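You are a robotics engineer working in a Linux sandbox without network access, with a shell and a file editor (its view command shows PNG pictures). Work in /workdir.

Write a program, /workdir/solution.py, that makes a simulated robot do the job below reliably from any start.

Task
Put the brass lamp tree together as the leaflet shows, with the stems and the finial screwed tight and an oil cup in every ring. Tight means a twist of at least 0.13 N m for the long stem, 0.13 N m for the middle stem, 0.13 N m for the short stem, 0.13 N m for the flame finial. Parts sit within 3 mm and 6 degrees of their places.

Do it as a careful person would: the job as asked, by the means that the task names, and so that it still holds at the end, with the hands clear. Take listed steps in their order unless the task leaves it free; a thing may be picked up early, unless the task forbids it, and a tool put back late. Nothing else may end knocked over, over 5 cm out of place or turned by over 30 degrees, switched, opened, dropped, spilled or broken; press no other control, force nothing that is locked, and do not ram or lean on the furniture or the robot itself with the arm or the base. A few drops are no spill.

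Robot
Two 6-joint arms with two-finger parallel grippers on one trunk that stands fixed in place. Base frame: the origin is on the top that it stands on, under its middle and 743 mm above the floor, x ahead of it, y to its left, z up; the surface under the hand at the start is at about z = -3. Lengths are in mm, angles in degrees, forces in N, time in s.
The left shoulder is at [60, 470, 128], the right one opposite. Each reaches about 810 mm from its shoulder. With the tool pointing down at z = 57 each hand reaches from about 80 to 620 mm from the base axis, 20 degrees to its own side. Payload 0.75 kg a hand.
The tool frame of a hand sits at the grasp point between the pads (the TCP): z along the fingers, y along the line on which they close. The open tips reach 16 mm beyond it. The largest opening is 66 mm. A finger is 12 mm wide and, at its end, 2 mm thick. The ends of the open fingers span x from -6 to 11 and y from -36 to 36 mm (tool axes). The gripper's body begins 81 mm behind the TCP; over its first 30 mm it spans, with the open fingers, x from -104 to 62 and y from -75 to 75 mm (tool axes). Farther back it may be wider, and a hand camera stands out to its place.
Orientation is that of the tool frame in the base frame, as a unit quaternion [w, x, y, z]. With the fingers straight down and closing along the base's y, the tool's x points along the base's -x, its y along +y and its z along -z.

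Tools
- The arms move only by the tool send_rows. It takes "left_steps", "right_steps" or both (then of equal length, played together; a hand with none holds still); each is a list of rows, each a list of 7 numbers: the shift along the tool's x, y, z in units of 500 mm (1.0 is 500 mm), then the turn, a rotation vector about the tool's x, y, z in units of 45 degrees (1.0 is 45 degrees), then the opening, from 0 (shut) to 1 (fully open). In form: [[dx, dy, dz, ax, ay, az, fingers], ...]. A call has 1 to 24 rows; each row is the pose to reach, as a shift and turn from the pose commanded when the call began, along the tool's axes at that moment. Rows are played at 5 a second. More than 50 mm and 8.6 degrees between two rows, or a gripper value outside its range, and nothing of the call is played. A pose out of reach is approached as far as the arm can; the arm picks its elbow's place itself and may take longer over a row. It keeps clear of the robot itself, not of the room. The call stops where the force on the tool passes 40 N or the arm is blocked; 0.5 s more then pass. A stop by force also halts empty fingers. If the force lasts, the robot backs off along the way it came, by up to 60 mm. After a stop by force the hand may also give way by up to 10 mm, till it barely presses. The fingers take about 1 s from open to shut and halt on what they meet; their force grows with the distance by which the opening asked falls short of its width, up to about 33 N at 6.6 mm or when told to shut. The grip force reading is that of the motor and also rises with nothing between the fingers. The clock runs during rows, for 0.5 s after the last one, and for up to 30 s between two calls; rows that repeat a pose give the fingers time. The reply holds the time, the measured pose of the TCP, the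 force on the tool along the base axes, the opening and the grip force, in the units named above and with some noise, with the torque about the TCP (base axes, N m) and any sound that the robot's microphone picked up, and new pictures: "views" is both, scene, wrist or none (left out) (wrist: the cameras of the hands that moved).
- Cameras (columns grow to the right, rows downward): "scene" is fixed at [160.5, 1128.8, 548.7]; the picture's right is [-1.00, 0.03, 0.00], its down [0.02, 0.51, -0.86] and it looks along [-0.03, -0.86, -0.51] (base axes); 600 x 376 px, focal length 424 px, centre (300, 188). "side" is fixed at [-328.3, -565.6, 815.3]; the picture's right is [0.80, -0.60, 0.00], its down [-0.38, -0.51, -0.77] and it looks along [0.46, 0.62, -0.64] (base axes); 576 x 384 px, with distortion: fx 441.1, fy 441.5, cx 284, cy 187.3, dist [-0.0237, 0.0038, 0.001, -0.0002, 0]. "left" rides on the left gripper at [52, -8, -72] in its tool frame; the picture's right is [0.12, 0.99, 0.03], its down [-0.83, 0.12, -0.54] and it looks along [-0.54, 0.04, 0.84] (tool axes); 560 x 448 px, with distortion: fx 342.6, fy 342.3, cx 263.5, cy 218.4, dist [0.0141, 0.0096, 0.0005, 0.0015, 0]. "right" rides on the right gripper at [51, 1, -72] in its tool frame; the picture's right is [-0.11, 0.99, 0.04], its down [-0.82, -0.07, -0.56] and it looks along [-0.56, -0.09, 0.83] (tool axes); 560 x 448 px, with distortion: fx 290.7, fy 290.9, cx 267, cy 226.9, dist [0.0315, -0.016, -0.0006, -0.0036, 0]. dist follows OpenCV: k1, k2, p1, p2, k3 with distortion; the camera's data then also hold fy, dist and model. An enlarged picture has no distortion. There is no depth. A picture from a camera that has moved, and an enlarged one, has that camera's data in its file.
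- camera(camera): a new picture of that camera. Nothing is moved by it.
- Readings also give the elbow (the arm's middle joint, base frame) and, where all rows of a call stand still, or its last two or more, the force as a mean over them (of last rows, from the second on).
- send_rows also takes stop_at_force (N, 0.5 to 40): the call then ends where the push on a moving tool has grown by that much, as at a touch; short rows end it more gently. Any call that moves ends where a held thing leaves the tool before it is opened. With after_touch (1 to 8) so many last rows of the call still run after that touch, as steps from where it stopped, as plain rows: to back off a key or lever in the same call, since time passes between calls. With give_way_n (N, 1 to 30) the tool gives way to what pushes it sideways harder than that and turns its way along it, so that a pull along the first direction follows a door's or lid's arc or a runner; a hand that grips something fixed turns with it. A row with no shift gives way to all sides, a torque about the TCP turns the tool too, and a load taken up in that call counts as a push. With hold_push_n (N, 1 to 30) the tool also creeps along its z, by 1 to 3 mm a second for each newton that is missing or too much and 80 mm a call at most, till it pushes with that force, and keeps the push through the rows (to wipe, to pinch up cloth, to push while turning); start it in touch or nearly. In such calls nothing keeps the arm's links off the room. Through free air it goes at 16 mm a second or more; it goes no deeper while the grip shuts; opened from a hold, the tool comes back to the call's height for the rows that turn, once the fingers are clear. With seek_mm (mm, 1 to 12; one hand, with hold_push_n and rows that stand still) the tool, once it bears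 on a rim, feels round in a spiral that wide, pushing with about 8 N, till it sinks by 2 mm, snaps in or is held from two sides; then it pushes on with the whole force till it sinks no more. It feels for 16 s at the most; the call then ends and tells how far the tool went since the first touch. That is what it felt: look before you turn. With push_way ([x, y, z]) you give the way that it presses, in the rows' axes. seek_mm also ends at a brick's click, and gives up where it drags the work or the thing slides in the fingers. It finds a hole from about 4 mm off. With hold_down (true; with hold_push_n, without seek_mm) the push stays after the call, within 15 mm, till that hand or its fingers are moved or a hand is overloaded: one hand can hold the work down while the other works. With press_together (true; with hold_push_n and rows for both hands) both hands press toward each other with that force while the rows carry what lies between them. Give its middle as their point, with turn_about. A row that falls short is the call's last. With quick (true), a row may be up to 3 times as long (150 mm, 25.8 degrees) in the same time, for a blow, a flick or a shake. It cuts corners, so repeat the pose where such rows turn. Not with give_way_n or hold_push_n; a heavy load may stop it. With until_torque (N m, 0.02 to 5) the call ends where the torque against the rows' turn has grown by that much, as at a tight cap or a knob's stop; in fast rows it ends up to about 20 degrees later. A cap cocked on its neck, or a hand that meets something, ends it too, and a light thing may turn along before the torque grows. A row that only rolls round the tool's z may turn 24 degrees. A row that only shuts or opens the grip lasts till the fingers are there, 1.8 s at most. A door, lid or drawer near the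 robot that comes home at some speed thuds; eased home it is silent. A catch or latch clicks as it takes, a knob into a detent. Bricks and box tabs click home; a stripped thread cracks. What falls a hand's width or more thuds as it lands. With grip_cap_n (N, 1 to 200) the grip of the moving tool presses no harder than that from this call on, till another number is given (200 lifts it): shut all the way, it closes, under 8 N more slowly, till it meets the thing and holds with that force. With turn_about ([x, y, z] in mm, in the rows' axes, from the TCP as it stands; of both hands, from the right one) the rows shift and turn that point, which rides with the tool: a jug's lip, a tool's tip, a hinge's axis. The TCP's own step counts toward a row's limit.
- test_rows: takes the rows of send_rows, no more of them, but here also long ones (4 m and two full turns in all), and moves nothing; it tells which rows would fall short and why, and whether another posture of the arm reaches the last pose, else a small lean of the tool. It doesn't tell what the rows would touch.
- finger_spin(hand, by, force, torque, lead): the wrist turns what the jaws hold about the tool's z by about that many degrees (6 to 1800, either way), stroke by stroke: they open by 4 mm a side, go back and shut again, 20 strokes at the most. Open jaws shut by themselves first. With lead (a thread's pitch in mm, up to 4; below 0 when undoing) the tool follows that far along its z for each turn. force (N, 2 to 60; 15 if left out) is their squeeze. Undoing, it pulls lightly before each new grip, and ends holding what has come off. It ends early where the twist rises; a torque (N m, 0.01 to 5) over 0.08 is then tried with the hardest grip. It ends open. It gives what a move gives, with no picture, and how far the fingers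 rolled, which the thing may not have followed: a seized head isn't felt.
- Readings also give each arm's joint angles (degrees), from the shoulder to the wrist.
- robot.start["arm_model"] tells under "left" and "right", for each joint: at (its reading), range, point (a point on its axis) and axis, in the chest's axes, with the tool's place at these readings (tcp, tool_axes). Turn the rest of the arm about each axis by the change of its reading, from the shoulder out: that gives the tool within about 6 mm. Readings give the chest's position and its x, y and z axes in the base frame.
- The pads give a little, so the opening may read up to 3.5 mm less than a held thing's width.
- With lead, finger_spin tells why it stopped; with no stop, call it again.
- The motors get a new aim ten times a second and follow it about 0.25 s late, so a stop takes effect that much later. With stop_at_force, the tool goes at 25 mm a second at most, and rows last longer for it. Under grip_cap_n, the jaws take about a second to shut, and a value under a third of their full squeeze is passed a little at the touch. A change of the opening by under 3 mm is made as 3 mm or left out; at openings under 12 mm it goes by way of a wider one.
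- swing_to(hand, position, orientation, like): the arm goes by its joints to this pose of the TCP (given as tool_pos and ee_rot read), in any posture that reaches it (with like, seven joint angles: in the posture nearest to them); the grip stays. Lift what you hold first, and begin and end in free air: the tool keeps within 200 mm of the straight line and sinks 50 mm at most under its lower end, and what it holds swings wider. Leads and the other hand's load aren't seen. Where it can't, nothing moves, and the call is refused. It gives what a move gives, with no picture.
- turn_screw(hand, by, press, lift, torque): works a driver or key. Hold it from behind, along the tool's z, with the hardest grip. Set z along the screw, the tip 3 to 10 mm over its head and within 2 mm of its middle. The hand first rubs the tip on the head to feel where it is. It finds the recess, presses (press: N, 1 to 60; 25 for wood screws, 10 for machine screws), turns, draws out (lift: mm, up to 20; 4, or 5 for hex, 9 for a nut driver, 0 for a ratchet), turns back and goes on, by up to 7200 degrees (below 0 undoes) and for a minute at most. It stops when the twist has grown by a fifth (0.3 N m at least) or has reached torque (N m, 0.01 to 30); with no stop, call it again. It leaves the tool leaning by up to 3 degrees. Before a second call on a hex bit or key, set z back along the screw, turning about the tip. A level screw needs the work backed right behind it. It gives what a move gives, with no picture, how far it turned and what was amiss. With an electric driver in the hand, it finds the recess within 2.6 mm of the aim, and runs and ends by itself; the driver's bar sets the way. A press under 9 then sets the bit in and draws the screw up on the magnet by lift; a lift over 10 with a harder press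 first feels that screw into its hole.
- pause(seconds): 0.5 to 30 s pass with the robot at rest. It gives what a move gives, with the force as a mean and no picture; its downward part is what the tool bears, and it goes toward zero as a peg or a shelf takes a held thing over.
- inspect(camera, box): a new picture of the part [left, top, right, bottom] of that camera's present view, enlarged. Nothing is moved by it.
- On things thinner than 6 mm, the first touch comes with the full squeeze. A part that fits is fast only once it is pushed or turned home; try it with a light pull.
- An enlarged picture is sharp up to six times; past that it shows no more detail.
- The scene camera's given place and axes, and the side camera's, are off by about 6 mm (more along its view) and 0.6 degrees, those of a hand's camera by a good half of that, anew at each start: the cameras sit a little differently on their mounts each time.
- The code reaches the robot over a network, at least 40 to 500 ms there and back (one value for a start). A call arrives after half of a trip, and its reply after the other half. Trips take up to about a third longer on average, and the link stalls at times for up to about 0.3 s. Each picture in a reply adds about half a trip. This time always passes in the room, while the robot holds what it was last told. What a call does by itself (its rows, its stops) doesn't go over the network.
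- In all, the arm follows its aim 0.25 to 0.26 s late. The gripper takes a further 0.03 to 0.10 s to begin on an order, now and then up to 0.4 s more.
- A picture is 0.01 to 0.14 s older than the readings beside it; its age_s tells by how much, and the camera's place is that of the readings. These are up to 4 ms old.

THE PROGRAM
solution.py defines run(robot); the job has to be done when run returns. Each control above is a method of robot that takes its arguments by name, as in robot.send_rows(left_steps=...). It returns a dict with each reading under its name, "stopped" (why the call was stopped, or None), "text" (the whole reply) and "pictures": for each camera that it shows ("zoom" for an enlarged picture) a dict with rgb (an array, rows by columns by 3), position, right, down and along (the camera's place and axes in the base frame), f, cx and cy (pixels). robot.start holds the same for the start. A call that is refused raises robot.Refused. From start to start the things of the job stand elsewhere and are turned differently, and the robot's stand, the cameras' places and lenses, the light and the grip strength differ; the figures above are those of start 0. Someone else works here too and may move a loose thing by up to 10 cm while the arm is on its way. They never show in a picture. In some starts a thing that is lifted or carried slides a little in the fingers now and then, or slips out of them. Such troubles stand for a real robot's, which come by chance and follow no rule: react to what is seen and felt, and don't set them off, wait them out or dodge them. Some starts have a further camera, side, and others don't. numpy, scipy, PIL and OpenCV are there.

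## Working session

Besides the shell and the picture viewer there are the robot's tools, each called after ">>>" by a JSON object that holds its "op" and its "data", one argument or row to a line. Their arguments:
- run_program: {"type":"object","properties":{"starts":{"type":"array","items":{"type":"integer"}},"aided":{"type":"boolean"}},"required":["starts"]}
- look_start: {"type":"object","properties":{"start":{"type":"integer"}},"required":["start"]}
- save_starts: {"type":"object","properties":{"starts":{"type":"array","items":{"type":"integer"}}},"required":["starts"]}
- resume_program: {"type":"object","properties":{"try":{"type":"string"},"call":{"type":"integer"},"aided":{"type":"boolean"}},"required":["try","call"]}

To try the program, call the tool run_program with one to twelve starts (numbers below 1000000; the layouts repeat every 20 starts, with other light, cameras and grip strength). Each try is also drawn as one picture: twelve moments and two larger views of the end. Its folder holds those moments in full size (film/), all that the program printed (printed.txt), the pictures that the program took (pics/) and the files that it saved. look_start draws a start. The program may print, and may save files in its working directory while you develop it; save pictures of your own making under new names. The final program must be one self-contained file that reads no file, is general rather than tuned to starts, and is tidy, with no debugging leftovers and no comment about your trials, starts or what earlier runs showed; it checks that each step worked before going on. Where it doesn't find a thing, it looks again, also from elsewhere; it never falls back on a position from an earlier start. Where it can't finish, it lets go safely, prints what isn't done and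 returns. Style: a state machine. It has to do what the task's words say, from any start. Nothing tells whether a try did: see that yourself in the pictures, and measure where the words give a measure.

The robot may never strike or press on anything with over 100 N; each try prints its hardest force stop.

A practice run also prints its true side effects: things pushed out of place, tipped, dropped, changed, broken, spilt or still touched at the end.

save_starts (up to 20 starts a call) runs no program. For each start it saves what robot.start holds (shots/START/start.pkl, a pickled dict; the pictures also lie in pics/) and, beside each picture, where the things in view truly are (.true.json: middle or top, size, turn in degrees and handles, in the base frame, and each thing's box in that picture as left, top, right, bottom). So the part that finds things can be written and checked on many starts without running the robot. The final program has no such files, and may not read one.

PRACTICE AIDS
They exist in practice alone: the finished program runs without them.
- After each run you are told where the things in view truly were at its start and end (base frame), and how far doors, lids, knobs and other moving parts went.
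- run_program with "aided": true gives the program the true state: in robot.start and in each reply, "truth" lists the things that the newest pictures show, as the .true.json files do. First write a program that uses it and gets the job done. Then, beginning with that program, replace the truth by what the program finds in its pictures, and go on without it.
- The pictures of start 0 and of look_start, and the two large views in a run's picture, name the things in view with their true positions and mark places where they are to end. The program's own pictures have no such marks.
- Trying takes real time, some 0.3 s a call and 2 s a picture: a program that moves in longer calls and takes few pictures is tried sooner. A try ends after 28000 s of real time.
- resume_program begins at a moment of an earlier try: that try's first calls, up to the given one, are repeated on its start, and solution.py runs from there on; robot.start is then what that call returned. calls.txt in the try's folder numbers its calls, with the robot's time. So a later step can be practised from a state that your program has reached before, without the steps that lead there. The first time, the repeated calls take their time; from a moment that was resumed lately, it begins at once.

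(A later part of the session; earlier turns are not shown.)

```bash
cd /workdir && cat src/c_vision.py src/d_model.py
```

```text
# --------------------------------------------------------------------------------------
# Pictures: brass blobs, and the fit of a part's outline and rims to the edges in a picture
# --------------------------------------------------------------------------------------

BRASS = 0.2     # least redness of brass; the table and the robot have less
TABLE = 0.05    # least greenness of the table
FINGER_COLOUR = np.array([1.0, 0.99, 0.88])


def grown(mask, margin):
    return cv2.dilate(np.uint8(mask), np.ones((2 * margin + 1,) * 2, np.uint8)) > 0


class View:
    """One picture and its lens. Points are in the camera's frame."""

    def __init__(self, picture, balance=1.0):
        self.focal = np.array([picture["f"], picture.get("fy", picture["f"])])
        self.centre = np.array([picture["cx"], picture["cy"]]) - 0.5
        self.distortion = np.array(picture.get("dist", np.zeros(5)), float)
        axes = np.column_stack([picture["right"], picture["down"], picture["along"]])
        self.given = pose(picture["position"], Rotation.from_matrix(axes).as_matrix())
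        self.image = cv2.GaussianBlur(np.float32(picture["rgb"] * balance), (0, 0), 0.9)
        red, green, blue = cv2.split(self.image)
        self.brass = (red - blue > BRASS * (red + blue + 12)) | ((red > 200) & (red > 0.93 * green))
        self.bare = cv2.blur((green - red) / (green + red + 12), (3, 3)) > TABLE
        self.size = np.array(red.shape[::-1])
        self.hidden = np.zeros(red.shape, bool)

    def project(self, points):
        x, y = (points[:, :2] / np.maximum(points[:, 2:], 5.0)).T
        k1, k2, p1, p2, k3 = self.distortion
        r = np.minimum(x * x + y * y, 2.0)
        gain = 1 + r * (k1 + r * (k2 + r * k3))
        return self.centre + self.focal * np.column_stack([
            x * gain + 2 * p1 * x * y + p2 * (r + 2 * x * x),
            y * gain + 2 * p2 * x * y + p1 * (r + 2 * y * y)])

    def rays(self, pixels):
        flat = (np.asarray(pixels, float).reshape(-1, 1, 2) - self.centre) / self.focal
        flat = cv2.undistortPoints(flat, np.eye(3), self.distortion).reshape(-1, 2)
        return np.column_stack([flat, np.ones(len(flat))])

    def shows(self, pixels, border=3):
        inside = ((pixels > border) & (pixels < self.size - 1 - border)).all(axis=1)
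        columns, rows = np.clip(np.rint(pixels), 0, self.size - 1).astype(int).T
        return inside & ~self.hidden[rows, columns]

    def paint(self, pieces, margin=0):
        """Mask of the pixels that these convex pieces cover."""
        mask = np.zeros(self.hidden.shape, np.uint8)
        for piece in pieces:
            if piece[:, 2].max() > 10:
                hull = cv2.convexHull(np.rint(self.project(piece) * 8).astype(np.int32))
                cv2.fillConvexPoly(mask, hull, 1, shift=3)
        return grown(mask, margin)

    def blobs(self, least):
        """Masks of the patches of brass, holes filled, the largest first."""
        brass = cv2.morphologyEx(np.uint8(self.brass & ~self.hidden), cv2.MORPH_CLOSE, np.ones((3, 3), np.uint8))
        borders = cv2.findContours(brass, cv2.RETR_EXTERNAL, cv2.CHAIN_APPROX_SIMPLE)[0]
        borders = sorted((b for b in borders if cv2.contourArea(b) > least), key=cv2.contourArea)
        return [cv2.drawContours(np.zeros_like(brass), [b], 0, 1, -1) > 0 for b in reversed(borders)]

    def edges(self, pixels, normals, outline, reach):
        """All edges that cross the normals: whose normal, how far along it, and how clear."""
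        steps = np.arange(-reach - 3, reach + 3.1, 0.5)
        grid = (pixels[:, None] + steps[:, None] * normals[:, None]).astype(np.float32)
        along = (normals[:, None, ::-1] * [1.5, -1.5]).astype(np.float32)
        one, two = (cv2.remap(self.image, grid + side, None, cv2.INTER_LINEAR,
                              borderMode=cv2.BORDER_REPLICATE) for side in (along, -along))
        colours = (one + two) / 2
        level = colours.mean(axis=2)[:, 5:-5] + 25
        slope = norm(colours[:, 6:-4] - colours[:, 4:-6], axis=2)
        skew = norm(one - two, axis=2)[:, 6:-6] / 3
        before, here, after = slope[:, :-2], slope[:, 1:-1], slope[:, 2:]
        contrast = here / level[:, 1:-1]
        peaks = np.nonzero((here >= before) & (here > after) & (contrast > 0.03) & (here > 2 * skew))
        redness = (colours[..., 0] - colours[..., 2]) / (colours[..., 0] + colours[..., 2] + 12)
        leaves_brass = np.clip(np.minimum(redness[:, :-12], 1.5 * BRASS) - redness[:, 12:], 0, 0.25)
        strengths = (contrast / (contrast + 0.08) + 3 * outline[:, None] * leaves_brass)[peaks]
        fine = 0.25 * (before - after)[peaks] / (before - 2 * here + after)[peaks]
        return peaks[0], steps[6:-6][peaks[1]] + fine, strengths


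def contour(view, part, frame, count=300):
    """What shows of a part's outline and rims: points, pixels, normals and rim numbers (0: outline)."""
    shapes = part.pieces + [rim for rim in part.rims if rim[0, 2] < inverse(frame)[2, 3]]
    points = apply(frame, np.vstack(shapes))
    pixels = view.project(points)
    first = np.cumsum([0] + [len(shape) for shape in shapes])
    hulls = [a + cv2.convexHull(pixels[a:b].astype(np.float32), returnPoints=False)[:, 0]
             for a, b in zip(first, first[1:])]
    start, end = np.concatenate(hulls), np.concatenate([np.roll(hull, -1) for hull in hulls])
    bounds = np.cumsum([0] + [len(hull) for hull in hulls])
    sides = bounds[:len(part.pieces) + 1]
    way = pixels[end] - pixels[start]
    length = norm(way, axis=1) + 1e-9
    normals = way[:, ::-1] * [1, -1] / length[:, None]
    run = np.concatenate([[0], np.cumsum(length)])
    spacing = max(3.0, run[-1] / (2 * count))
    marks = np.arange(0.01, run[-1], spacing)
    side = np.searchsorted(run, marks) - 1
    share = ((marks - run[side]) / length[side])[:, None]
    samples = points[start[side]] * (1 - share) + points[end[side]] * share
    spots = view.project(samples)
    walls = slice(0, sides[-1])
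    beyond = (spots + 0.4 * normals[side]) @ normals[walls].T - (normals * pixels[start]).sum(1)[walls]
    covered = np.maximum.reduceat(beyond, sides[:-1], axis=1) < 0.1
    rim = np.searchsorted(bounds[len(part.pieces):], side, side="right")
    tops = np.array([piece[:, 2].max() for piece in part.pieces])
    lower = ((samples - frame[:3, 3]) @ frame[:3, 2])[:, None] < tops - 0.5
    keep = ~(covered & ((rim == 0)[:, None] | lower)).any(axis=1) & view.shows(spots)
    return samples[keep], spots[keep], normals[side][keep], rim[keep]


def slide(view, part, frame, distance):
    """The frame moved across the line of sight to where the contour meets the most edges."""
    _, pixels, normals, _ = contour(view, part, frame, count=200)
    reach = distance * view.focal[0] / frame[2, 3]
    step = max(1.0, reach / 22)
    small = cv2.resize(view.image, None, fx=1 / step, fy=1 / step, interpolation=cv2.INTER_AREA)
    small = np.log(cv2.GaussianBlur(small, (0, 0), 0.6) + 25)
    slope = cv2.Sobel(small, -1, 1, 0) + 1j * cv2.Sobel(small, -1, 0, 1)
    grain = (slope ** 2).sum(axis=2)
    span = int(reach / step) + 1
    grain = np.pad(grain / (np.abs(grain) + 0.25), span + 1)
    columns, rows = np.rint((pixels + 0.5) / step + 0.5).astype(int).T
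    score = np.zeros((2 * span + 1,) * 2)
    for row, column, turn in zip(rows, columns, (normals @ [1, -1j]) ** 2):
        score += (grain[row:row + 2 * span + 1, column:column + 2 * span + 1] * turn).real
    shifts = np.stack(np.meshgrid(*[np.arange(-span, span + 1)] * 2), axis=2).reshape(-1, 2)
    best = np.argmax(score.ravel() * (1 - 0.15 * (shifts ** 2).sum(axis=1) / span ** 2))
    return shifted(frame, [*(shifts[best] * step * frame[2, 3] / view.focal), 0])


Match = collections.namedtuple("Match", "frame information quality")


def fit(view, part, frame, reaches=(14, 8, 3), spread=(5, 5, 5, 3, 3, 3)):
    """Refine a part's frame on the picture's edges; quality is the share of its contour found."""
    prior = np.diag(1 / np.square(spread, dtype=float))
    dice = np.random.default_rng(0)
    moved = np.zeros(6)
    for reach in reaches:
        points, pixels, normals, rim = contour(view, part, frame)
        rows, offsets, strengths = view.edges(pixels, normals, rim == 0, reach) if len(points) else ((),) * 3
        if len(rows) < 20:
            return Match(frame, prior, 0.0)
        push = np.column_stack([normals, -(normals * points[:, :2]).sum(axis=1) / points[:, 2]])
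        push *= view.focal[0] / points[:, 2:]
        slopes = np.hstack([push, np.radians(np.cross(points - frame[:3, 3], push))])[rows]
        shares = np.bincount(rim)[rim] ** -0.5
        shares /= shares.sum()
        votes, width = 100 * strengths * shares[rows], 0.9 + reach / 12
        picks = dice.choice(len(rows), (800, 6), p=votes / votes.sum())
        drawn = slopes[picks].transpose(0, 2, 1)
        changes = np.linalg.solve(drawn @ slopes[picks] + prior,
                                  drawn @ offsets[picks][..., None] - (prior @ moved)[:, None])[..., 0]
        changes[0] = 0
        scores = np.exp(-((changes @ slopes.T - offsets) / width).clip(-4, 4) ** 2 / 2) @ votes
        change = changes[np.argmax(scores - (changes + moved) ** 2 @ prior.diagonal() / 2)]
        for _ in range(5):
            weights = votes * np.exp(-((offsets - slopes @ change) / width) ** 2 / 2) / width ** 2
            information = slopes.T @ (slopes * weights[:, None])
            change = np.linalg.solve(information + prior, slopes.T @ (weights * offsets) - prior @ moved)
        frame, moved = nudged(frame, change), moved + change
    found = np.unique(rows[np.abs(offsets - slopes @ change) < 1.3])
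    return Match(frame, information, float(shares[found].sum()))


# --------------------------------------------------------------------------------------
# The arms' geometry, and the errors in it that the pictures reveal
# --------------------------------------------------------------------------------------

LINKS = np.array([[0, 0, 0], [0, 0, 0], [59.5, 0, 299.95], [299.95, 0, 0], [0, 0, 0], [0, 0, 0]])
AXES = np.array([[0, 0, 1], [0, 1, 0], [0, 1, 0], [1, 0, 0], [0, 1, 0], [1, 0, 0]], float)
ZERO = np.array([0, 0, 90, 0, 0, 0])
HAND_LENGTH = 199.63
LIMITS = np.array([[-175, -104, 2, -175, -105, -175], [175, 70, 178, 175, 126, 175]], float)
MASSES = (1.0, 1.0, 0.8)    # at the elbow, at the wrist and half way along the hand

# How large the errors may be: joint offsets, give under load, shift and turn of the camera.
ERROR_SPREAD = np.array([1.5, 1, 1, 5, 2, 2.5, 1e-3, .2, .2, .7, .7, 1e-3, .4, .4, .5, .3, .3, .3])


class Linkage:
    """One arm. Joint angles q are those of the motors; the links truly stand a little off."""

    def __init__(self, side, start):
        self.side = side
        self.signs = np.array([-1, 1, 1, -1, 1, -1]) if side == "left" else np.ones(6)
        self.shoulder = np.array([60.0, -470.0 * self.signs[0], 128.0])
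        self.errors = np.zeros(len(ERROR_SPREAD))
        self.lens = View(start["pictures"][side])
        self.given_mount = inverse(self.read_tool(start)) @ self.lens.given
        self.mount, self.mount_quality = self.given_mount, 0.6
        self.width = start[side + "_grip_width"]
        self.check_mount(self.lens)
        shown = self.lens.image[self.lens.paint(placed(inverse(self.mount), fingers(self.width)))]
        self.balance = unit(FINGER_COLOUR) / unit(np.median(shown, axis=0))     # undoes the colour cast

    def check_mount(self, view):
        """Find where the camera truly sits from how the fingertips look in its picture."""
        tool, opening = inverse(self.given_mount), self.width
        tips = list(itertools.product((-14, 20), (-opening / 2 - 12, opening / 2 + 12), (-10, 30)))
        view.hidden = ~view.paint([apply(tool, tips)])
        match = fit(view, Part("fingers", fingers(opening), [], 0), tool, (30, 12, 5, 3), (3, 3, 4, .2, .2, .2))
        if match.quality > self.mount_quality:
            self.mount, self.mount_quality = inverse(match.frame), match.quality

    def read_tool(self, reply):
        w, x, y, z = reply[self.side + "_ee_rot"]
        return pose(reply[self.side + "_tool_pos"], Rotation.from_quat([x, y, z, w]).as_matrix())

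    def read_joints(self, reply):
        rough = np.delete(reply[self.side + "_joint angles"], 2) * self.signs
        return self.nearest(self.read_tool(reply), rough)

    def links(self, angles):
        """The frames of the six links and of the tool."""
        frames = [pose(self.shoulder)]
        for link, axis, angle in zip(LINKS, AXES, angles - ZERO):
            frames.append(frames[-1] @ pose(link, rot(axis * angle)))
        return np.array(frames[1:] + [frames[-1] @ pose([HAND_LENGTH, 0, 0], ry(90))])

    def pivots(self, frames):
        """A point on each joint's axis, and the axes."""
        return frames[:6, :3, 3], np.einsum("nij,nj->ni", frames[:6, :3, :3], AXES)

    def loads(self, q):
        """The moment of the arm's weight about each joint, in arbitrary units."""
        frames = self.links(q)
        origins, axes = self.pivots(frames)
        centres = np.array([origins[2], origins[3], (origins[3] + frames[6, :3, 3]) / 2])
        beyond = np.array(MASSES) * (np.arange(6)[:, None] < [2, 3, 6])
        lever = (beyond[..., None] * (centres - origins[:, None])).sum(axis=1)
        return (lever[:, 0] * axes[:, 1] - lever[:, 1] * axes[:, 0]) / 540

    def bent(self, q):
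        return q + self.errors[:6] + self.errors[6:12] * self.loads(q)

    def tool(self, q):
        return self.links(self.bent(q))[6]

    def eye(self):
        """The camera in the tool's frame."""
        return pose(self.errors[12:15], rot(self.errors[15:])) @ self.mount

    def postures(self, tool):
        """Angles of the ideal links that give this tool pose: one set for each bend of the wrist."""
        wrist = tool[:3, 3] - HAND_LENGTH * tool[:3, 2] - self.shoulder
        upper, fore, span = norm(LINKS[2]), norm(LINKS[3]), norm(wrist)
        if not 50 < span < upper + fore:
            return []
        crank = heading(LINKS[2, [2, 0]])
        rise = np.degrees(np.arccos((upper ** 2 + span ** 2 - fore ** 2) / (2 * upper * span)))
        bend = np.degrees(np.arccos((upper ** 2 + fore ** 2 - span ** 2) / (2 * upper * fore)))
        arm = [heading(wrist), angle_between(wrist, UP) - rise - crank, 180 - bend + crank]
        rest = (rz(arm[0]) @ ry(arm[1] + arm[2] - 90)).T @ tool[:3, :3] @ ry(-90)
        return [np.array(arm + [heading([-way * rest[2, 0], way * rest[1, 0]]),
                                way * angle_between(rest[:, 0], AXES[3]),
                                heading(way * rest[0, [2, 1]])]) for way in (1, -1)]

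    def nearest(self, tool, like):
        return min(self.postures(tool), key=lambda q: norm(q - like), default=like)

    def unbent(self, angles):
        q = angles - self.errors[:6]
        return q + angles - self.bent(q)


class Thing:
    """A loose part. On the table, place holds its x, y and heading; on anything else, perch is its frame."""

    def __init__(self, part, tilt, place, perch=None):
        self.part, self.tilt, self.place, self.perch = part, tilt, np.array(place, float), perch
        self.score = 1.0


def thing_at(part, frame, perched=False):
    tilt = min(part.tilts, key=lambda angle: abs(angle - angle_between(frame[:3, 2], UP)))
    yaw = heading(frame[:3, 2] if tilt % 180 else frame[:3, 0])
    return Thing(part, tilt, [*frame[:2, 3], yaw], frame if perched else None)


Sighting = collections.namedtuple("Sighting", "linkage q loads thing frame information")


def mismatch(part, expected, seen):
    """Shift and turn from one frame to another; a round part's spin does not count."""
    if part.rings:
        turn = rotvec(seen[:3, :3] @ expected[:3, :3].T)
    else:
        turn = np.degrees(np.cross(expected[:3, 2], seen[:3, 2]))
    return np.concatenate([seen[:3, 3] - expected[:3, 3], turn])


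def trust(match):
    """The weight of a match, allowing for what the edges themselves cannot tell."""
    sight = match.frame[:3, 3]
    doubt = np.diag([0.1 + 0.001 * norm(sight)] * 3 + [0.25] * 3) ** 2
    doubt[:3, :3] += np.outer(sight, sight) * 0.003 ** 2
    return np.linalg.inv(doubt + np.linalg.inv(match.information / 3 + np.eye(6) * 1e-4))


class Calibration:
    """Adjusts the arms' errors, the table's height, the kit's size and the things' places."""

    def __init__(self, linkages):
        self.linkages = linkages
        self.table, self.scale = -4.0, 0.96
        self.sightings = []
        self.start = self.values()
        self.spread = np.concatenate([ERROR_SPREAD, ERROR_SPREAD, [6.0, 0.06]])

    def values(self):
        return np.concatenate([arm.errors for arm in self.linkages] + [[self.table, self.scale]])

    def frame_of(self, thing):
        if thing.perch is not None:
            return thing.perch
        x, y, yaw = thing.place
        turn = rz(yaw) @ ry(thing.tilt)
        return pose([x, y, self.table - self.scale * (thing.part.points @ turn[2]).min()], turn)

    def to_camera(self, camera, frame):
        """Where a part of nominal size would have to be to look the same."""
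        return stretched(inverse(camera) @ frame, 1 / self.scale)

    def add(self, linkage, q, thing, match):
        self.sightings.append(Sighting(linkage, q, linkage.loads(q), thing, match.frame, trust(match)))

    def linearise(self, sighting):
        """What is left unexplained of a sighting, and its slopes by the values and the place."""
        arm, thing = sighting.linkage, sighting.thing
        frames = arm.links(sighting.q + arm.errors[:6] + arm.errors[6:12] * sighting.loads)
        camera, frame = frames[6] @ arm.eye(), self.frame_of(thing)
        expected, back = self.to_camera(camera, frame), camera[:3, :3].T
        origins, axes = arm.pivots(frames)
        origins, axes = np.vstack([origins, [frames[6, :3, 3]] * 3]), np.vstack([axes, frames[6, :3, :3].T])
        turns = -np.vstack([back @ np.radians(np.cross(axes, frame[:3, 3] - origins)).T / self.scale,
                            back @ axes.T])
        shift = np.eye(6, 3) @ back / self.scale
        own = np.hstack([turns[:, :6], turns[:, :6] * sighting.loads, -shift @ axes[6:].T, turns[:, 6:]])
        by_scale = shift @ (camera[:3, 3] - [*thing.place[:2], self.table]) / self.scale
        by_values = np.column_stack([own * (arm is other) for other in self.linkages] + [shift[:, 2], by_scale])
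        by_yaw = mismatch(thing.part, expected, nudged(expected, np.concatenate([[0, 0, 0], back[:, 2]])))
        return mismatch(thing.part, expected, sighting.frame), by_values, np.column_stack([shift[:, :2], by_yaw])

    def adjust(self, widths=(40, 6, 4)):
        things = list(dict.fromkeys(sighting.thing for sighting in self.sightings))
        size = len(self.spread)
        for width in widths:
            normal = np.diag(np.concatenate([self.spread ** -2, np.full(3 * len(things), 1e-4)]))
            pull = np.concatenate([(self.start - self.values()) / self.spread ** 2, np.zeros(3 * len(things))])
            for sighting in self.sightings:
                left, by_values, by_place = self.linearise(sighting)
                slopes = np.hstack([by_values, by_place])
                weight = sighting.information / (1 + left @ sighting.information @ left / width ** 2)
                used = np.r_[:size, size + 3 * things.index(sighting.thing) + np.arange(3)]
                normal[np.ix_(used, used)] += slopes.T @ weight @ slopes
                pull[used] += slopes.T @ weight @ left
            change = np.linalg.solve(normal, pull)
            for arm, step in zip(self.linkages, change[:size - 2].reshape(2, -1)):
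                arm.errors += step
            self.table, self.scale = self.table + change[size - 2], self.scale + change[size - 1]
            for thing, step in zip(things, change[size:].reshape(-1, 3)):
                thing.place += step
```

```bash
cd /workdir && cat src/e_arm.py src/f_world.py
```

```text
# --------------------------------------------------------------------------------------
# Moving an arm whose joints sag and stick
# --------------------------------------------------------------------------------------

OPEN = 66.0
WRIST, SHOULDER_AND_WRIST = [3, 4], [1, 3, 4]
SAG = np.array([0, 0.6, 0.54, 5.7, 2.3, 0])             # degrees for each unit of load
FRICTION = np.array([0.27, 0.12, 0.1, 0.04, 0.04, 0.3])  # degrees that a moving joint trails
LOAD_FRICTION = np.array([0, 0.32, 0.28, 0, 0, 0])


class Trouble(Exception):
    """A step did not go as it should."""


Load = collections.namedtuple("Load", "part frame")


class Arm(Linkage):
    """q is where the joints are, aim is where the present command is meant to hold them."""

    def __init__(self, robot, side):
        super().__init__(side, robot.start)
        self.robot = robot
        self.way = np.zeros(6)
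        self.opening = OPEN
        self.load = None
        self.take(robot.start)

    def take(self, reply):
        self.q = self.aim = self.read_joints(reply)
        self.width = reply[self.side + "_grip_width"]
        self.twist = -self.read_tool(reply)[:3, 2] @ reply[self.side + "_wrist_torque"]
        return reply

    def here(self):
        return self.tool(self.q)

    def solve(self, tool):
        """Joint angles that truly put the tool there, or None where it is out of easy reach."""
        for angles in self.postures(tool)[:1]:
            q = self.unbent(angles)
            if np.all(q > LIMITS[0] + [3, 3, 26, 3, 115, 6]) and np.all(q < LIMITS[1] - [3, 3, 6, 3, 3, 6]):
                return q
        return None

    def reach(self, tool):
        q = self.solve(tool)
        if q is None:
            raise Trouble(f"the {self.side} arm cannot reach that far")
        return q

    def command(self, q):
        """The pose to ask for so that the joints come to rest at q."""
        loads = self.loads(q)
        return self.links(q - SAG * loads + (FRICTION + LOAD_FRICTION * np.abs(loads)) * self.way)[6]

    def send(self, poses, **options):
        """Play tool poses that are given relative to the present command."""
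        rows = [[*(p[:3, 3] / 500), *(rotvec(p) / 45), self.opening / OPEN] for p in poses]
        return self.take(self.robot.send_rows(**{self.side + "_steps": np.array(rows).tolist()}, **options))

    def follow(self, path, pace=36.0, pressing=False):
        """Go through these joint angles at so many mm a row."""
        poses, last = [self.command(self.aim)], self.aim
        for q in path:
            self.way = np.sign(np.round(q - last, 2))
            poses += [self.command(p) for p in np.linspace(last, q, 2 + int(np.abs(q - last).max() / 2))]
            last = q
        steps = [inverse(a) @ b for a, b in zip(poses, poses[1:])]
        run = np.cumsum([0] + [max(norm(s[:3, 3]) / pace, norm(rotvec(s)) / 8, 1e-6) for s in steps])
        base, stages = poses[0], np.linspace(0, run[-1], 2 + int(run[-1] / 20))
        for begin, end in zip(stages, stages[1:]):
            rows = np.arange(int(end - begin) + 3)
            speeds = np.minimum(np.minimum(rows, rows[::-1]) + 1, 3)
            marks = np.interp(begin + (end - begin) * np.cumsum(speeds) / speeds.sum(), run, range(len(run)))
            stops = [poses[k] @ pose(share * steps[k][:3, 3], rot(share * rotvec(steps[k])))
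                     for k, share in ((int(m), m % 1) for m in marks * (1 - 1e-9))]
            reply = self.send([inverse(base) @ stop for stop in stops + stops[-1:]])
            if reply["stopped"]:
                raise Trouble(f"the {self.side} arm was stopped: {reply['stopped']}")
            base = stops[-1]
        if pressing:
            self.aim = last

    def line(self, goal, pace=20.0, pressing=False):
        """Take the tool straight to this pose."""
        start = self.tool(self.aim)
        change = np.concatenate([goal[:3, 3] - start[:3, 3], rotvec(goal[:3, :3] @ start[:3, :3].T)])
        count = 1 + int(norm(change) / 15)
        path = [self.solve(nudged(start, change * k / count)) for k in range(1, count)]
        self.follow([q for q in path if q is not None] + [self.reach(goal)], pace, pressing)

    def nudge(self, point, shift, joints):
        """The change of these joints alone that shifts a point of the tool; the others stay stuck."""
        frames = self.links(self.bent(self.aim))
        origins, axes = self.pivots(frames)
        slopes = np.radians(np.cross(axes, apply(frames[6], point) - origins))
        change = np.zeros(6)
        change[joints] = np.linalg.lstsq(slopes[joints].T, shift, rcond=None)[0]
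        change[5] = -change @ axes @ axes[5]
        return change

    def settle(self, goal, point, across=0.5, along=1.5):
        """Creep until this point of the tool is where the goal has it. The wrist does the fine part."""
        for _ in range(8):
            here = self.here()
            error = apply(goal, point) - apply(here, point)
            if abs(error @ here[:3, 2]) > along or norm(error) > 5:
                self.line(goal, 6)
            elif norm(error @ here[:3, :2]) > across:
                self.follow([self.q + self.nudge(point, error, WRIST)])
            else:
                break

    def press(self, point, *shifts):
        """Slow, short moves of a point of the tool that may meet resistance."""
        steps = [self.nudge(point, shift, SHOULDER_AND_WRIST) for shift in shifts]
        self.follow(self.aim + np.cumsum(steps, axis=0), 2, pressing=True)

    def roll(self, angle, step, **options):
        """Roll the wrist to this angle; tells whether it got there."""
        turn = angle - self.q[5]
        calls = 1 + int(abs(turn) / 170)
        rows = [pose(rotation=rz(a)) for a in np.linspace(0, turn / calls, 2 + int(abs(turn) / calls / step))[1:]]
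        return not any(self.send(rows, **options)["stopped"] for _ in range(calls))

    def grip(self, opening):
        aim, self.opening = self.aim, min(opening, OPEN)
        self.send([np.eye(4)] * 3)
        self.aim = aim

    def balls(self, q, opening, load_balls):
        """Balls that fill the arm from the elbow on, with what it carries."""
        frames = self.links(q + self.errors[:6])
        hand = np.vstack([hand_balls(opening, self.mount[:3, 3]), load_balls])
        hand[:, :3] = apply(frames[6], hand[:, :3])
        forearm = np.linspace(frames[2, :3, 3], frames[3, :3, 3], 7, endpoint=False)
        return np.vstack([hand, np.column_stack([forearm, np.full(7, 46)])])

    def picture(self, box=None):
        """A view from the hand's camera, enlarged to the box if one is given, the fingers masked."""
        if box is None:
            view = self.lens = View(self.robot.camera(camera=self.side)["pictures"][self.side], self.balance)
            if self.mount_quality < 0.9 and self.width > 60 and not self.load:
                self.check_mount(view)
        else:
            reply = self.robot.inspect(camera=self.side, box=[int(v) for v in box])
            view = View(reply["pictures"]["zoom"], self.balance)
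        view.q = self.nearest(view.given @ inverse(self.given_mount), self.q)
        view.hidden = view.paint(placed(inverse(self.eye()), fingers(self.width)), int(view.focal[0] / 150))
        return view

    def camera(self, view):
        return self.tool(view.q) @ self.eye()


# --------------------------------------------------------------------------------------
# What is known of the table: the parts on it, the lamp so far, and what else is in the way
# --------------------------------------------------------------------------------------

CELL = 20.0
GROUND = np.stack(np.meshgrid(np.arange(-240, 801, CELL), np.arange(-1000, 1001, CELL), indexing="ij"), axis=2)
LEVELS = np.arange(0.0, 241, 40)    # ground not seen to be bare may be taken up to the last of these
WALL = 900.0                        # and beside or behind the table, up to this
OWN_GROUND = 170                    # nothing but the robot and the parts stands nearer than this
GOOD = 0.62                         # least score of a match that is believed


def posts(pieces):
    """Upright cylinders (x, y, radius, bottom, top) round these convex pieces."""
    result = np.zeros((len(pieces), 5))
    for row, piece in zip(result, pieces):
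        low, high = piece.min(axis=0), piece.max(axis=0)
        row[:2] = (low + high)[:2] / 2
        row[2:] = norm(piece[:, :2] - row[:2], axis=1).max(), low[2], high[2]
    return result


def clearance(balls, cylinders):
    """The least gap between any ball and any cylinder, up to 40 mm."""
    x, y, radius, bottom, top = cylinders.T
    low, high = (balls[:, :3] - balls[:, 3:]).min(axis=0) - 40, (balls[:, :3] + balls[:, 3:]).max(axis=0) + 40
    near = (x + radius > low[0]) & (x - radius < high[0]) & (y + radius > low[1]) & (y - radius < high[1])
    x, y, radius, bottom, top = cylinders[near & (top > low[2])].T
    beside = np.hypot(balls[:, :1] - x, balls[:, 1:2] - y) - radius
    above = np.maximum(balls[:, 2:3] - top, bottom - balls[:, 2:3])
    gaps = np.where((beside > 0) & (above > 0), np.hypot(beside, above), np.maximum(beside, above))
    return float((gaps - balls[:, 3:]).min(initial=40))


def on_level(view, camera, pixels, height):
    """Where the rays of these pixels meet a level plane."""
    rays = view.rays(pixels) @ camera[:3, :3].T
    return camera[:3, 3] + rays * (height - camera[2, 3]) / np.minimum(rays[:, 2:], -0.05)


def pixels_of(mask, stride=1):
    return np.argwhere(mask[::stride, ::stride])[:, ::-1] * stride


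class World(Calibration):
    def __init__(self, robot):
        self.arms = [Arm(robot, "left"), Arm(robot, "right")]
        super().__init__(self.arms)
        self.things = []
        self.lamp = []      # Loads: the parts that are in place, with their frames in the room
        self.doubts = []    # places of brass that has not been recognised
        self.site = None    # where the lamp is to stand
        self.overviews = []
        self.heights = np.full(GROUND.shape[:2], LEVELS[-1])

    def nearest_arm(self, point):
        return min(self.arms, key=lambda arm: norm(arm.shoulder[:2] - point[:2]))

    def pieces_of(self, part, frame):
        return placed(frame, part.pieces, self.scale)

    def brass(self, but=None):
        """Convex pieces of all the parts whose place is known."""
        loads = self.lamp + [(t.part, self.frame_of(t)) for t in self.things if t is not but]
        return [piece for load in loads for piece in self.pieces_of(*load)]

    def load_balls(self, load):
        if load is None:
            return np.zeros((0, 4))
        points = load.part.points * self.scale
        points = points[np.unique(np.rint(points / 14), axis=0, return_index=True)[1]]
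        return np.column_stack([apply(load.frame, points), np.full(len(points), 2.0)])

    def table_top(self):
        """The cells within the outline of the table as far as it has been seen."""
        top, bare = np.zeros(self.heights.shape, np.uint8), pixels_of(self.heights == 0)
        return cv2.fillConvexPoly(top, cv2.convexHull(np.int32(bare)), 1) if len(bare) else top

    def elbow_room(self):
        """The cells that the arms may be over: before the robot, over the table and just beside it."""
        before = (GROUND[..., 0] < 630) & (np.abs(GROUND[..., 1]) < 650) & (GROUND[..., 0] > GROUND[0, 0, 0])
        return before | (cv2.dilate(self.table_top(), np.ones((1, 11), np.uint8)) > 0)

    def obstacles(self, arm, but=None):
        """Cylinders round everything that this arm must not touch."""
        heights = self.heights * (GROUND[..., 0] > OWN_GROUND)
        heights[~self.elbow_room()] = WALL
        steps = heights > cv2.erode(heights, np.ones((3, 3)))
        ground = [(x, y, CELL / 2, -50, top) for (x, y), top in zip(GROUND[steps], heights[steps])]
        robot = [(0, 0, 47, -50, 55), (0, 0, 38, -50, 110), (-15, 0, 30, -50, 900), (0, 0, 2000, -50, self.table)]
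        for each in self.arms:
            robot += [(*each.shoulder[:2], 76, -50, 160), (*each.shoulder[:2], 117, -50, 74)]
            if arm and each is not arm:
                robot += [(x, y, r + 10, z - r, z + r)
                          for x, y, z, r in each.balls(each.q, each.width, self.load_balls(each.load))]
        return np.vstack([np.reshape(ground + robot, (-1, 5)), posts(self.brass(but))])

    def finished_lamp(self):
        """Cylinders round the room that the whole lamp will take."""
        return np.array([(*self.site, *np.multiply(size, self.scale)) for size in ((108, 125, 160), (72, 0, 225))])

    def top(self):
        """Which part of the lamp carries the next one."""
        return max(index for index, load in enumerate(self.lamp) if load.part not in CUPS)

    def correct_lamp(self, index, frame):
        """One part has been seen in this frame: the whole lamp is shifted, a cross is turned with its cups."""
        part, old = self.lamp[index]
        turn = rz(heading(frame[:3, 0]) - heading(old[:3, 0])) if part.rings else None
        turning, shifting = (pose(frame[:3, 3], each) @ pose(-old[:3, 3]) for each in (turn, None))
        self.lamp = [Load(load.part, (turning if index <= k <= index + 4 else shifting) @ load.frame)
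                     for k, load in enumerate(self.lamp)]
        self.site = frame[:2, 3]

    def seats(self):
        """The frames in which the leaflet's next part may go on the lamp."""
        part, (carrier, frame) = LEAFLET[len(self.lamp)], self.lamp[self.top()]
        face = frame[:3, 3] + carrier.seat * self.scale * UP
        if part is SMALL_CROSS:
            large = self.lamp[LEAFLET.index(LARGE_CROSS)].frame
            return [Choice(0, each) for each in spun(pose(face, rz(heading(large[:3, 0]) + 45)), 90)]
        if part not in CUPS:
            return [Choice(0, each) for each in spun(pose(face), 20)]
        filled = [load.frame[:3, 3] - face for load in self.lamp if load.part is part]
        rings = [frame[:3, :3] @ ring * self.scale for ring in carrier.rings]
        rings = [ring for ring in rings if all(norm(ring - cup) > 30 for cup in filled)]
        if len(filled) == 1:    # the loose cross stays level with its cups opposite each other
            rings = [min(rings, key=lambda ring: ring @ filled[0])]
        return [Choice(0, each) for ring in rings for each in spun(pose(face + ring - part.seat * self.scale * UP), 20)]

    def missing(self):
        self.drop_extras()
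        present = collections.Counter(each.part for each in self.things + self.lamp)
        return list((collections.Counter(LEAFLET) - present).elements())

    def drop_extras(self):
        """Where there are more of a part than the kit has, the worst matches were something else."""
        self.things = [thing for thing in self.things if thing.score > 0]
        for part in KIT:
            alike = sorted((thing for thing in self.things if thing.part is part), key=lambda thing: -thing.score)
            for thing in alike[part.count - sum(load.part is part for load in self.lamp):]:
                self.things.remove(thing)

    def map_ground(self):
        self.heights[:] = LEVELS[-1]
        for arm, view in self.overviews:
            self.carve(view, arm.camera(view))

    def carve(self, view, camera):
        """Whatever shows against the bare table, or lies under a known part, is free."""
        bare = ~grown(~view.bare & ~view.paint(placed(inverse(camera), self.brass()), 7), 1)
        for level in LEVELS:
            points = apply(inverse(camera), np.insert(GROUND.reshape(-1, 2), 2, self.table + level, axis=1))
            pixels = view.project(points)
            free = view.shows(pixels) & (points[:, 2] > 50) & (norm(points, axis=1) < 2 * camera[2, 3])
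            free[free] = bare[tuple(np.rint(pixels[free, ::-1]).astype(int).T)]
            self.heights[free.reshape(self.heights.shape) & (self.heights > level)] = level

    def identify(self, view, camera, mask):
        """The part that explains a patch of brass best: score, thing and match."""
        pixels, guesses = pixels_of(mask, 3), []
        for part, tilt in [(part, tilt) for part in KIT for tilt in part.tilts]:
            middle = apply(self.frame_of(Thing(part, tilt, [0, 0, 0])), [0, 0, 0.5 * max(part.seat, 15)])
            ground = on_level(view, camera, pixels, middle[2])
            spots = (ground - ground.mean(axis=0)) @ [1, 1j, 0]
            order = 4 if part.rings else 2
            axis = np.angle((spots ** order).sum(), deg=True) / order
            for yaw in (axis, axis + 180)[:2 if tilt % 180 else 1]:
                thing = Thing(part, tilt, [*(ground.mean(axis=0) - rz(yaw) @ middle)[:2], yaw])
                frame = self.to_camera(camera, self.frame_of(thing))
                drawn = pixels_of(view.paint(placed(frame, part.pieces)) & ~view.hidden, 3)
                if 0.6 < len(drawn) / len(pixels) < 1.7:
                    seen, meant = (unit(view.rays(p.mean(axis=0))[0]) for p in (pixels, drawn))
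                    distance = norm(ground.mean(axis=0) - camera[:3, 3]) / self.scale
                    moved = shifted(frame, distance * (seen * np.sqrt(len(drawn) / len(pixels)) - meant))
                    guesses.append((likeness(view, mask, part, moved, frame), thing, moved, frame))
        results = [(0.0, None, None)]
        for _, thing, moved, frame in sorted(guesses, key=lambda guess: -guess[0])[:4]:
            match = fit(view, thing.part, moved, (30, 18, 12, 8, 3), (20, 20, 20, 5, 5, 5))
            results.append((match.quality * likeness(view, mask, thing.part, match.frame, frame), thing, match))
        return max(results, key=lambda result: result[0])

    def enter(self, arm, view, thing, match):
        """Note a part that has been recognised, as a new one or as one seen before."""
        for known in self.things:
            if (known.part, known.tilt) == (thing.part, thing.tilt) and norm((known.place - thing.place)[:2]) < 30:
                turn = 90 * round((known.place[2] - thing.place[2]) / 90) if thing.part.rings else 0
                known.score += thing.score / 10
                thing, match = known, match._replace(frame=match.frame @ pose(rotation=rz(turn)))
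                break
        else:
            self.things.append(thing)
        self.add(arm, view.q, thing, match)
        self.adjust()

    def scan(self, arm, repeats=0):
        """Look closely at every patch of brass in view that is not known, and at so many that are."""
        view = arm.picture()
        for thing in self.things:
            drawn = view.paint(placed(inverse(arm.camera(view)), self.pieces_of(thing.part, self.frame_of(thing))))
            if self.lamp and (drawn & view.bare).sum() > 0.8 * drawn.sum() > 100:
                thing.score = 0.0
        view.hidden |= self.lamp_in(view, arm.camera(view))
        for mask in view.blobs(120):
            camera, pixels = arm.camera(view), pixels_of(mask)
            spot = on_level(view, camera, pixels.mean(axis=0), self.table + 12)[0]
            size = np.sqrt(len(pixels)) * apply(inverse(camera), spot)[2] / view.focal[0]
            round_it = grown(mask, 8) & ~grown(mask, 3) & ~view.hidden
            if not 15 < size < 175 or (view.bare & round_it).sum() < 0.5 * round_it.sum():
                continue
            known = view.paint(placed(inverse(camera), self.brass()), 4)[mask].mean() > 0.8
            whole = view.shows(pixels_of(grown(mask, 1) & ~mask)).mean() > (0.55 if self.lamp else 0.92)
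            if whole and (repeats > 0 or not known) and angle_between(camera[:3, 3] - spot, UP) < 48:
                repeats -= known
                known |= self.examine(arm, view, pixels)
            if not known:
                self.doubts.append(spot)
        self.overviews.append((arm, view))
        if sum(sighting.linkage is arm for sighting in self.sightings) > 1:
            self.carve(view, arm.camera(view))

    def lamp_in(self, view, camera):
        pieces = [piece for load in self.lamp for piece in self.pieces_of(*load)]
        return view.paint(placed(inverse(camera), pieces), int(view.focal[0] / 120))

    def examine(self, arm, view, pixels):
        """Enlarge a patch of brass and note what it is; tells whether it was recognised."""
        box = np.concatenate([pixels.min(axis=0) - 8, pixels.max(axis=0) + 9]).clip(0, np.tile(view.size, 2))
        close = arm.picture(box)
        close.hidden |= self.lamp_in(close, arm.camera(close))
        middle = close.project(view.rays(pixels.mean(axis=0)))[0]
        masks = close.blobs(0.4 * len(pixels) * (close.focal[0] / view.focal[0]) ** 2)
        for patch in sorted(masks, key=lambda mask: norm(pixels_of(mask, 3).mean(axis=0) - middle))[:1]:
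            score, thing, match = self.identify(close, arm.camera(close), patch)
            if score > GOOD:
                thing.score = score
                self.enter(arm, close, thing, match)
                return True
        return False

    def match(self, arm, part, frame, distance, covers=()):
        """Enlarge the place where a part should be, and fit it within this distance of there."""
        guess = self.to_camera(arm.here() @ arm.eye(), frame)
        pixels = arm.lens.project(apply(guess, part.points))
        margin = 3 + distance * arm.lens.focal[0] / max(guess[2, 3], 50)
        box = np.concatenate([pixels.min(axis=0) - margin, pixels.max(axis=0) + margin])
        box = box.clip(0, np.tile(arm.lens.size, 2))
        if min(box[2:] - box[:2]) < 20:
            raise Trouble(f"the {part.name} is out of the camera's view")
        view = arm.picture(box)
        view.hidden |= view.paint(placed(inverse(arm.camera(view)), covers), int(view.focal[0] / 150))
        return view, fit(view, part, slide(view, part, guess, distance))

    def fused(self, arm, view, part, expected, match, spread):
        """The frame in the room that agrees best with a match and with what was expected."""
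        camera = arm.camera(view)
        guess = self.to_camera(camera, expected)
        axes = np.kron(np.eye(2), camera[:3, :3])
        prior = axes.T @ np.diag(1 / np.square(spread, dtype=float)) @ axes
        information = trust(match)
        change = np.linalg.solve(information + prior, information @ mismatch(part, guess, match.frame))
        return camera @ stretched(nudged(guess, change), self.scale)


def likeness(view, mask, part, frame, resting):
    """How well a part in this frame covers the mask, at about the size it has on the table."""
    drawn = view.paint(placed(frame, part.pieces)) & ~view.hidden
    size = np.log(norm(frame[:3, 3]) / norm(resting[:3, 3]))
    return (drawn & mask).sum() / (drawn | mask).sum() * np.exp(-(size / 0.22) ** 2)
```

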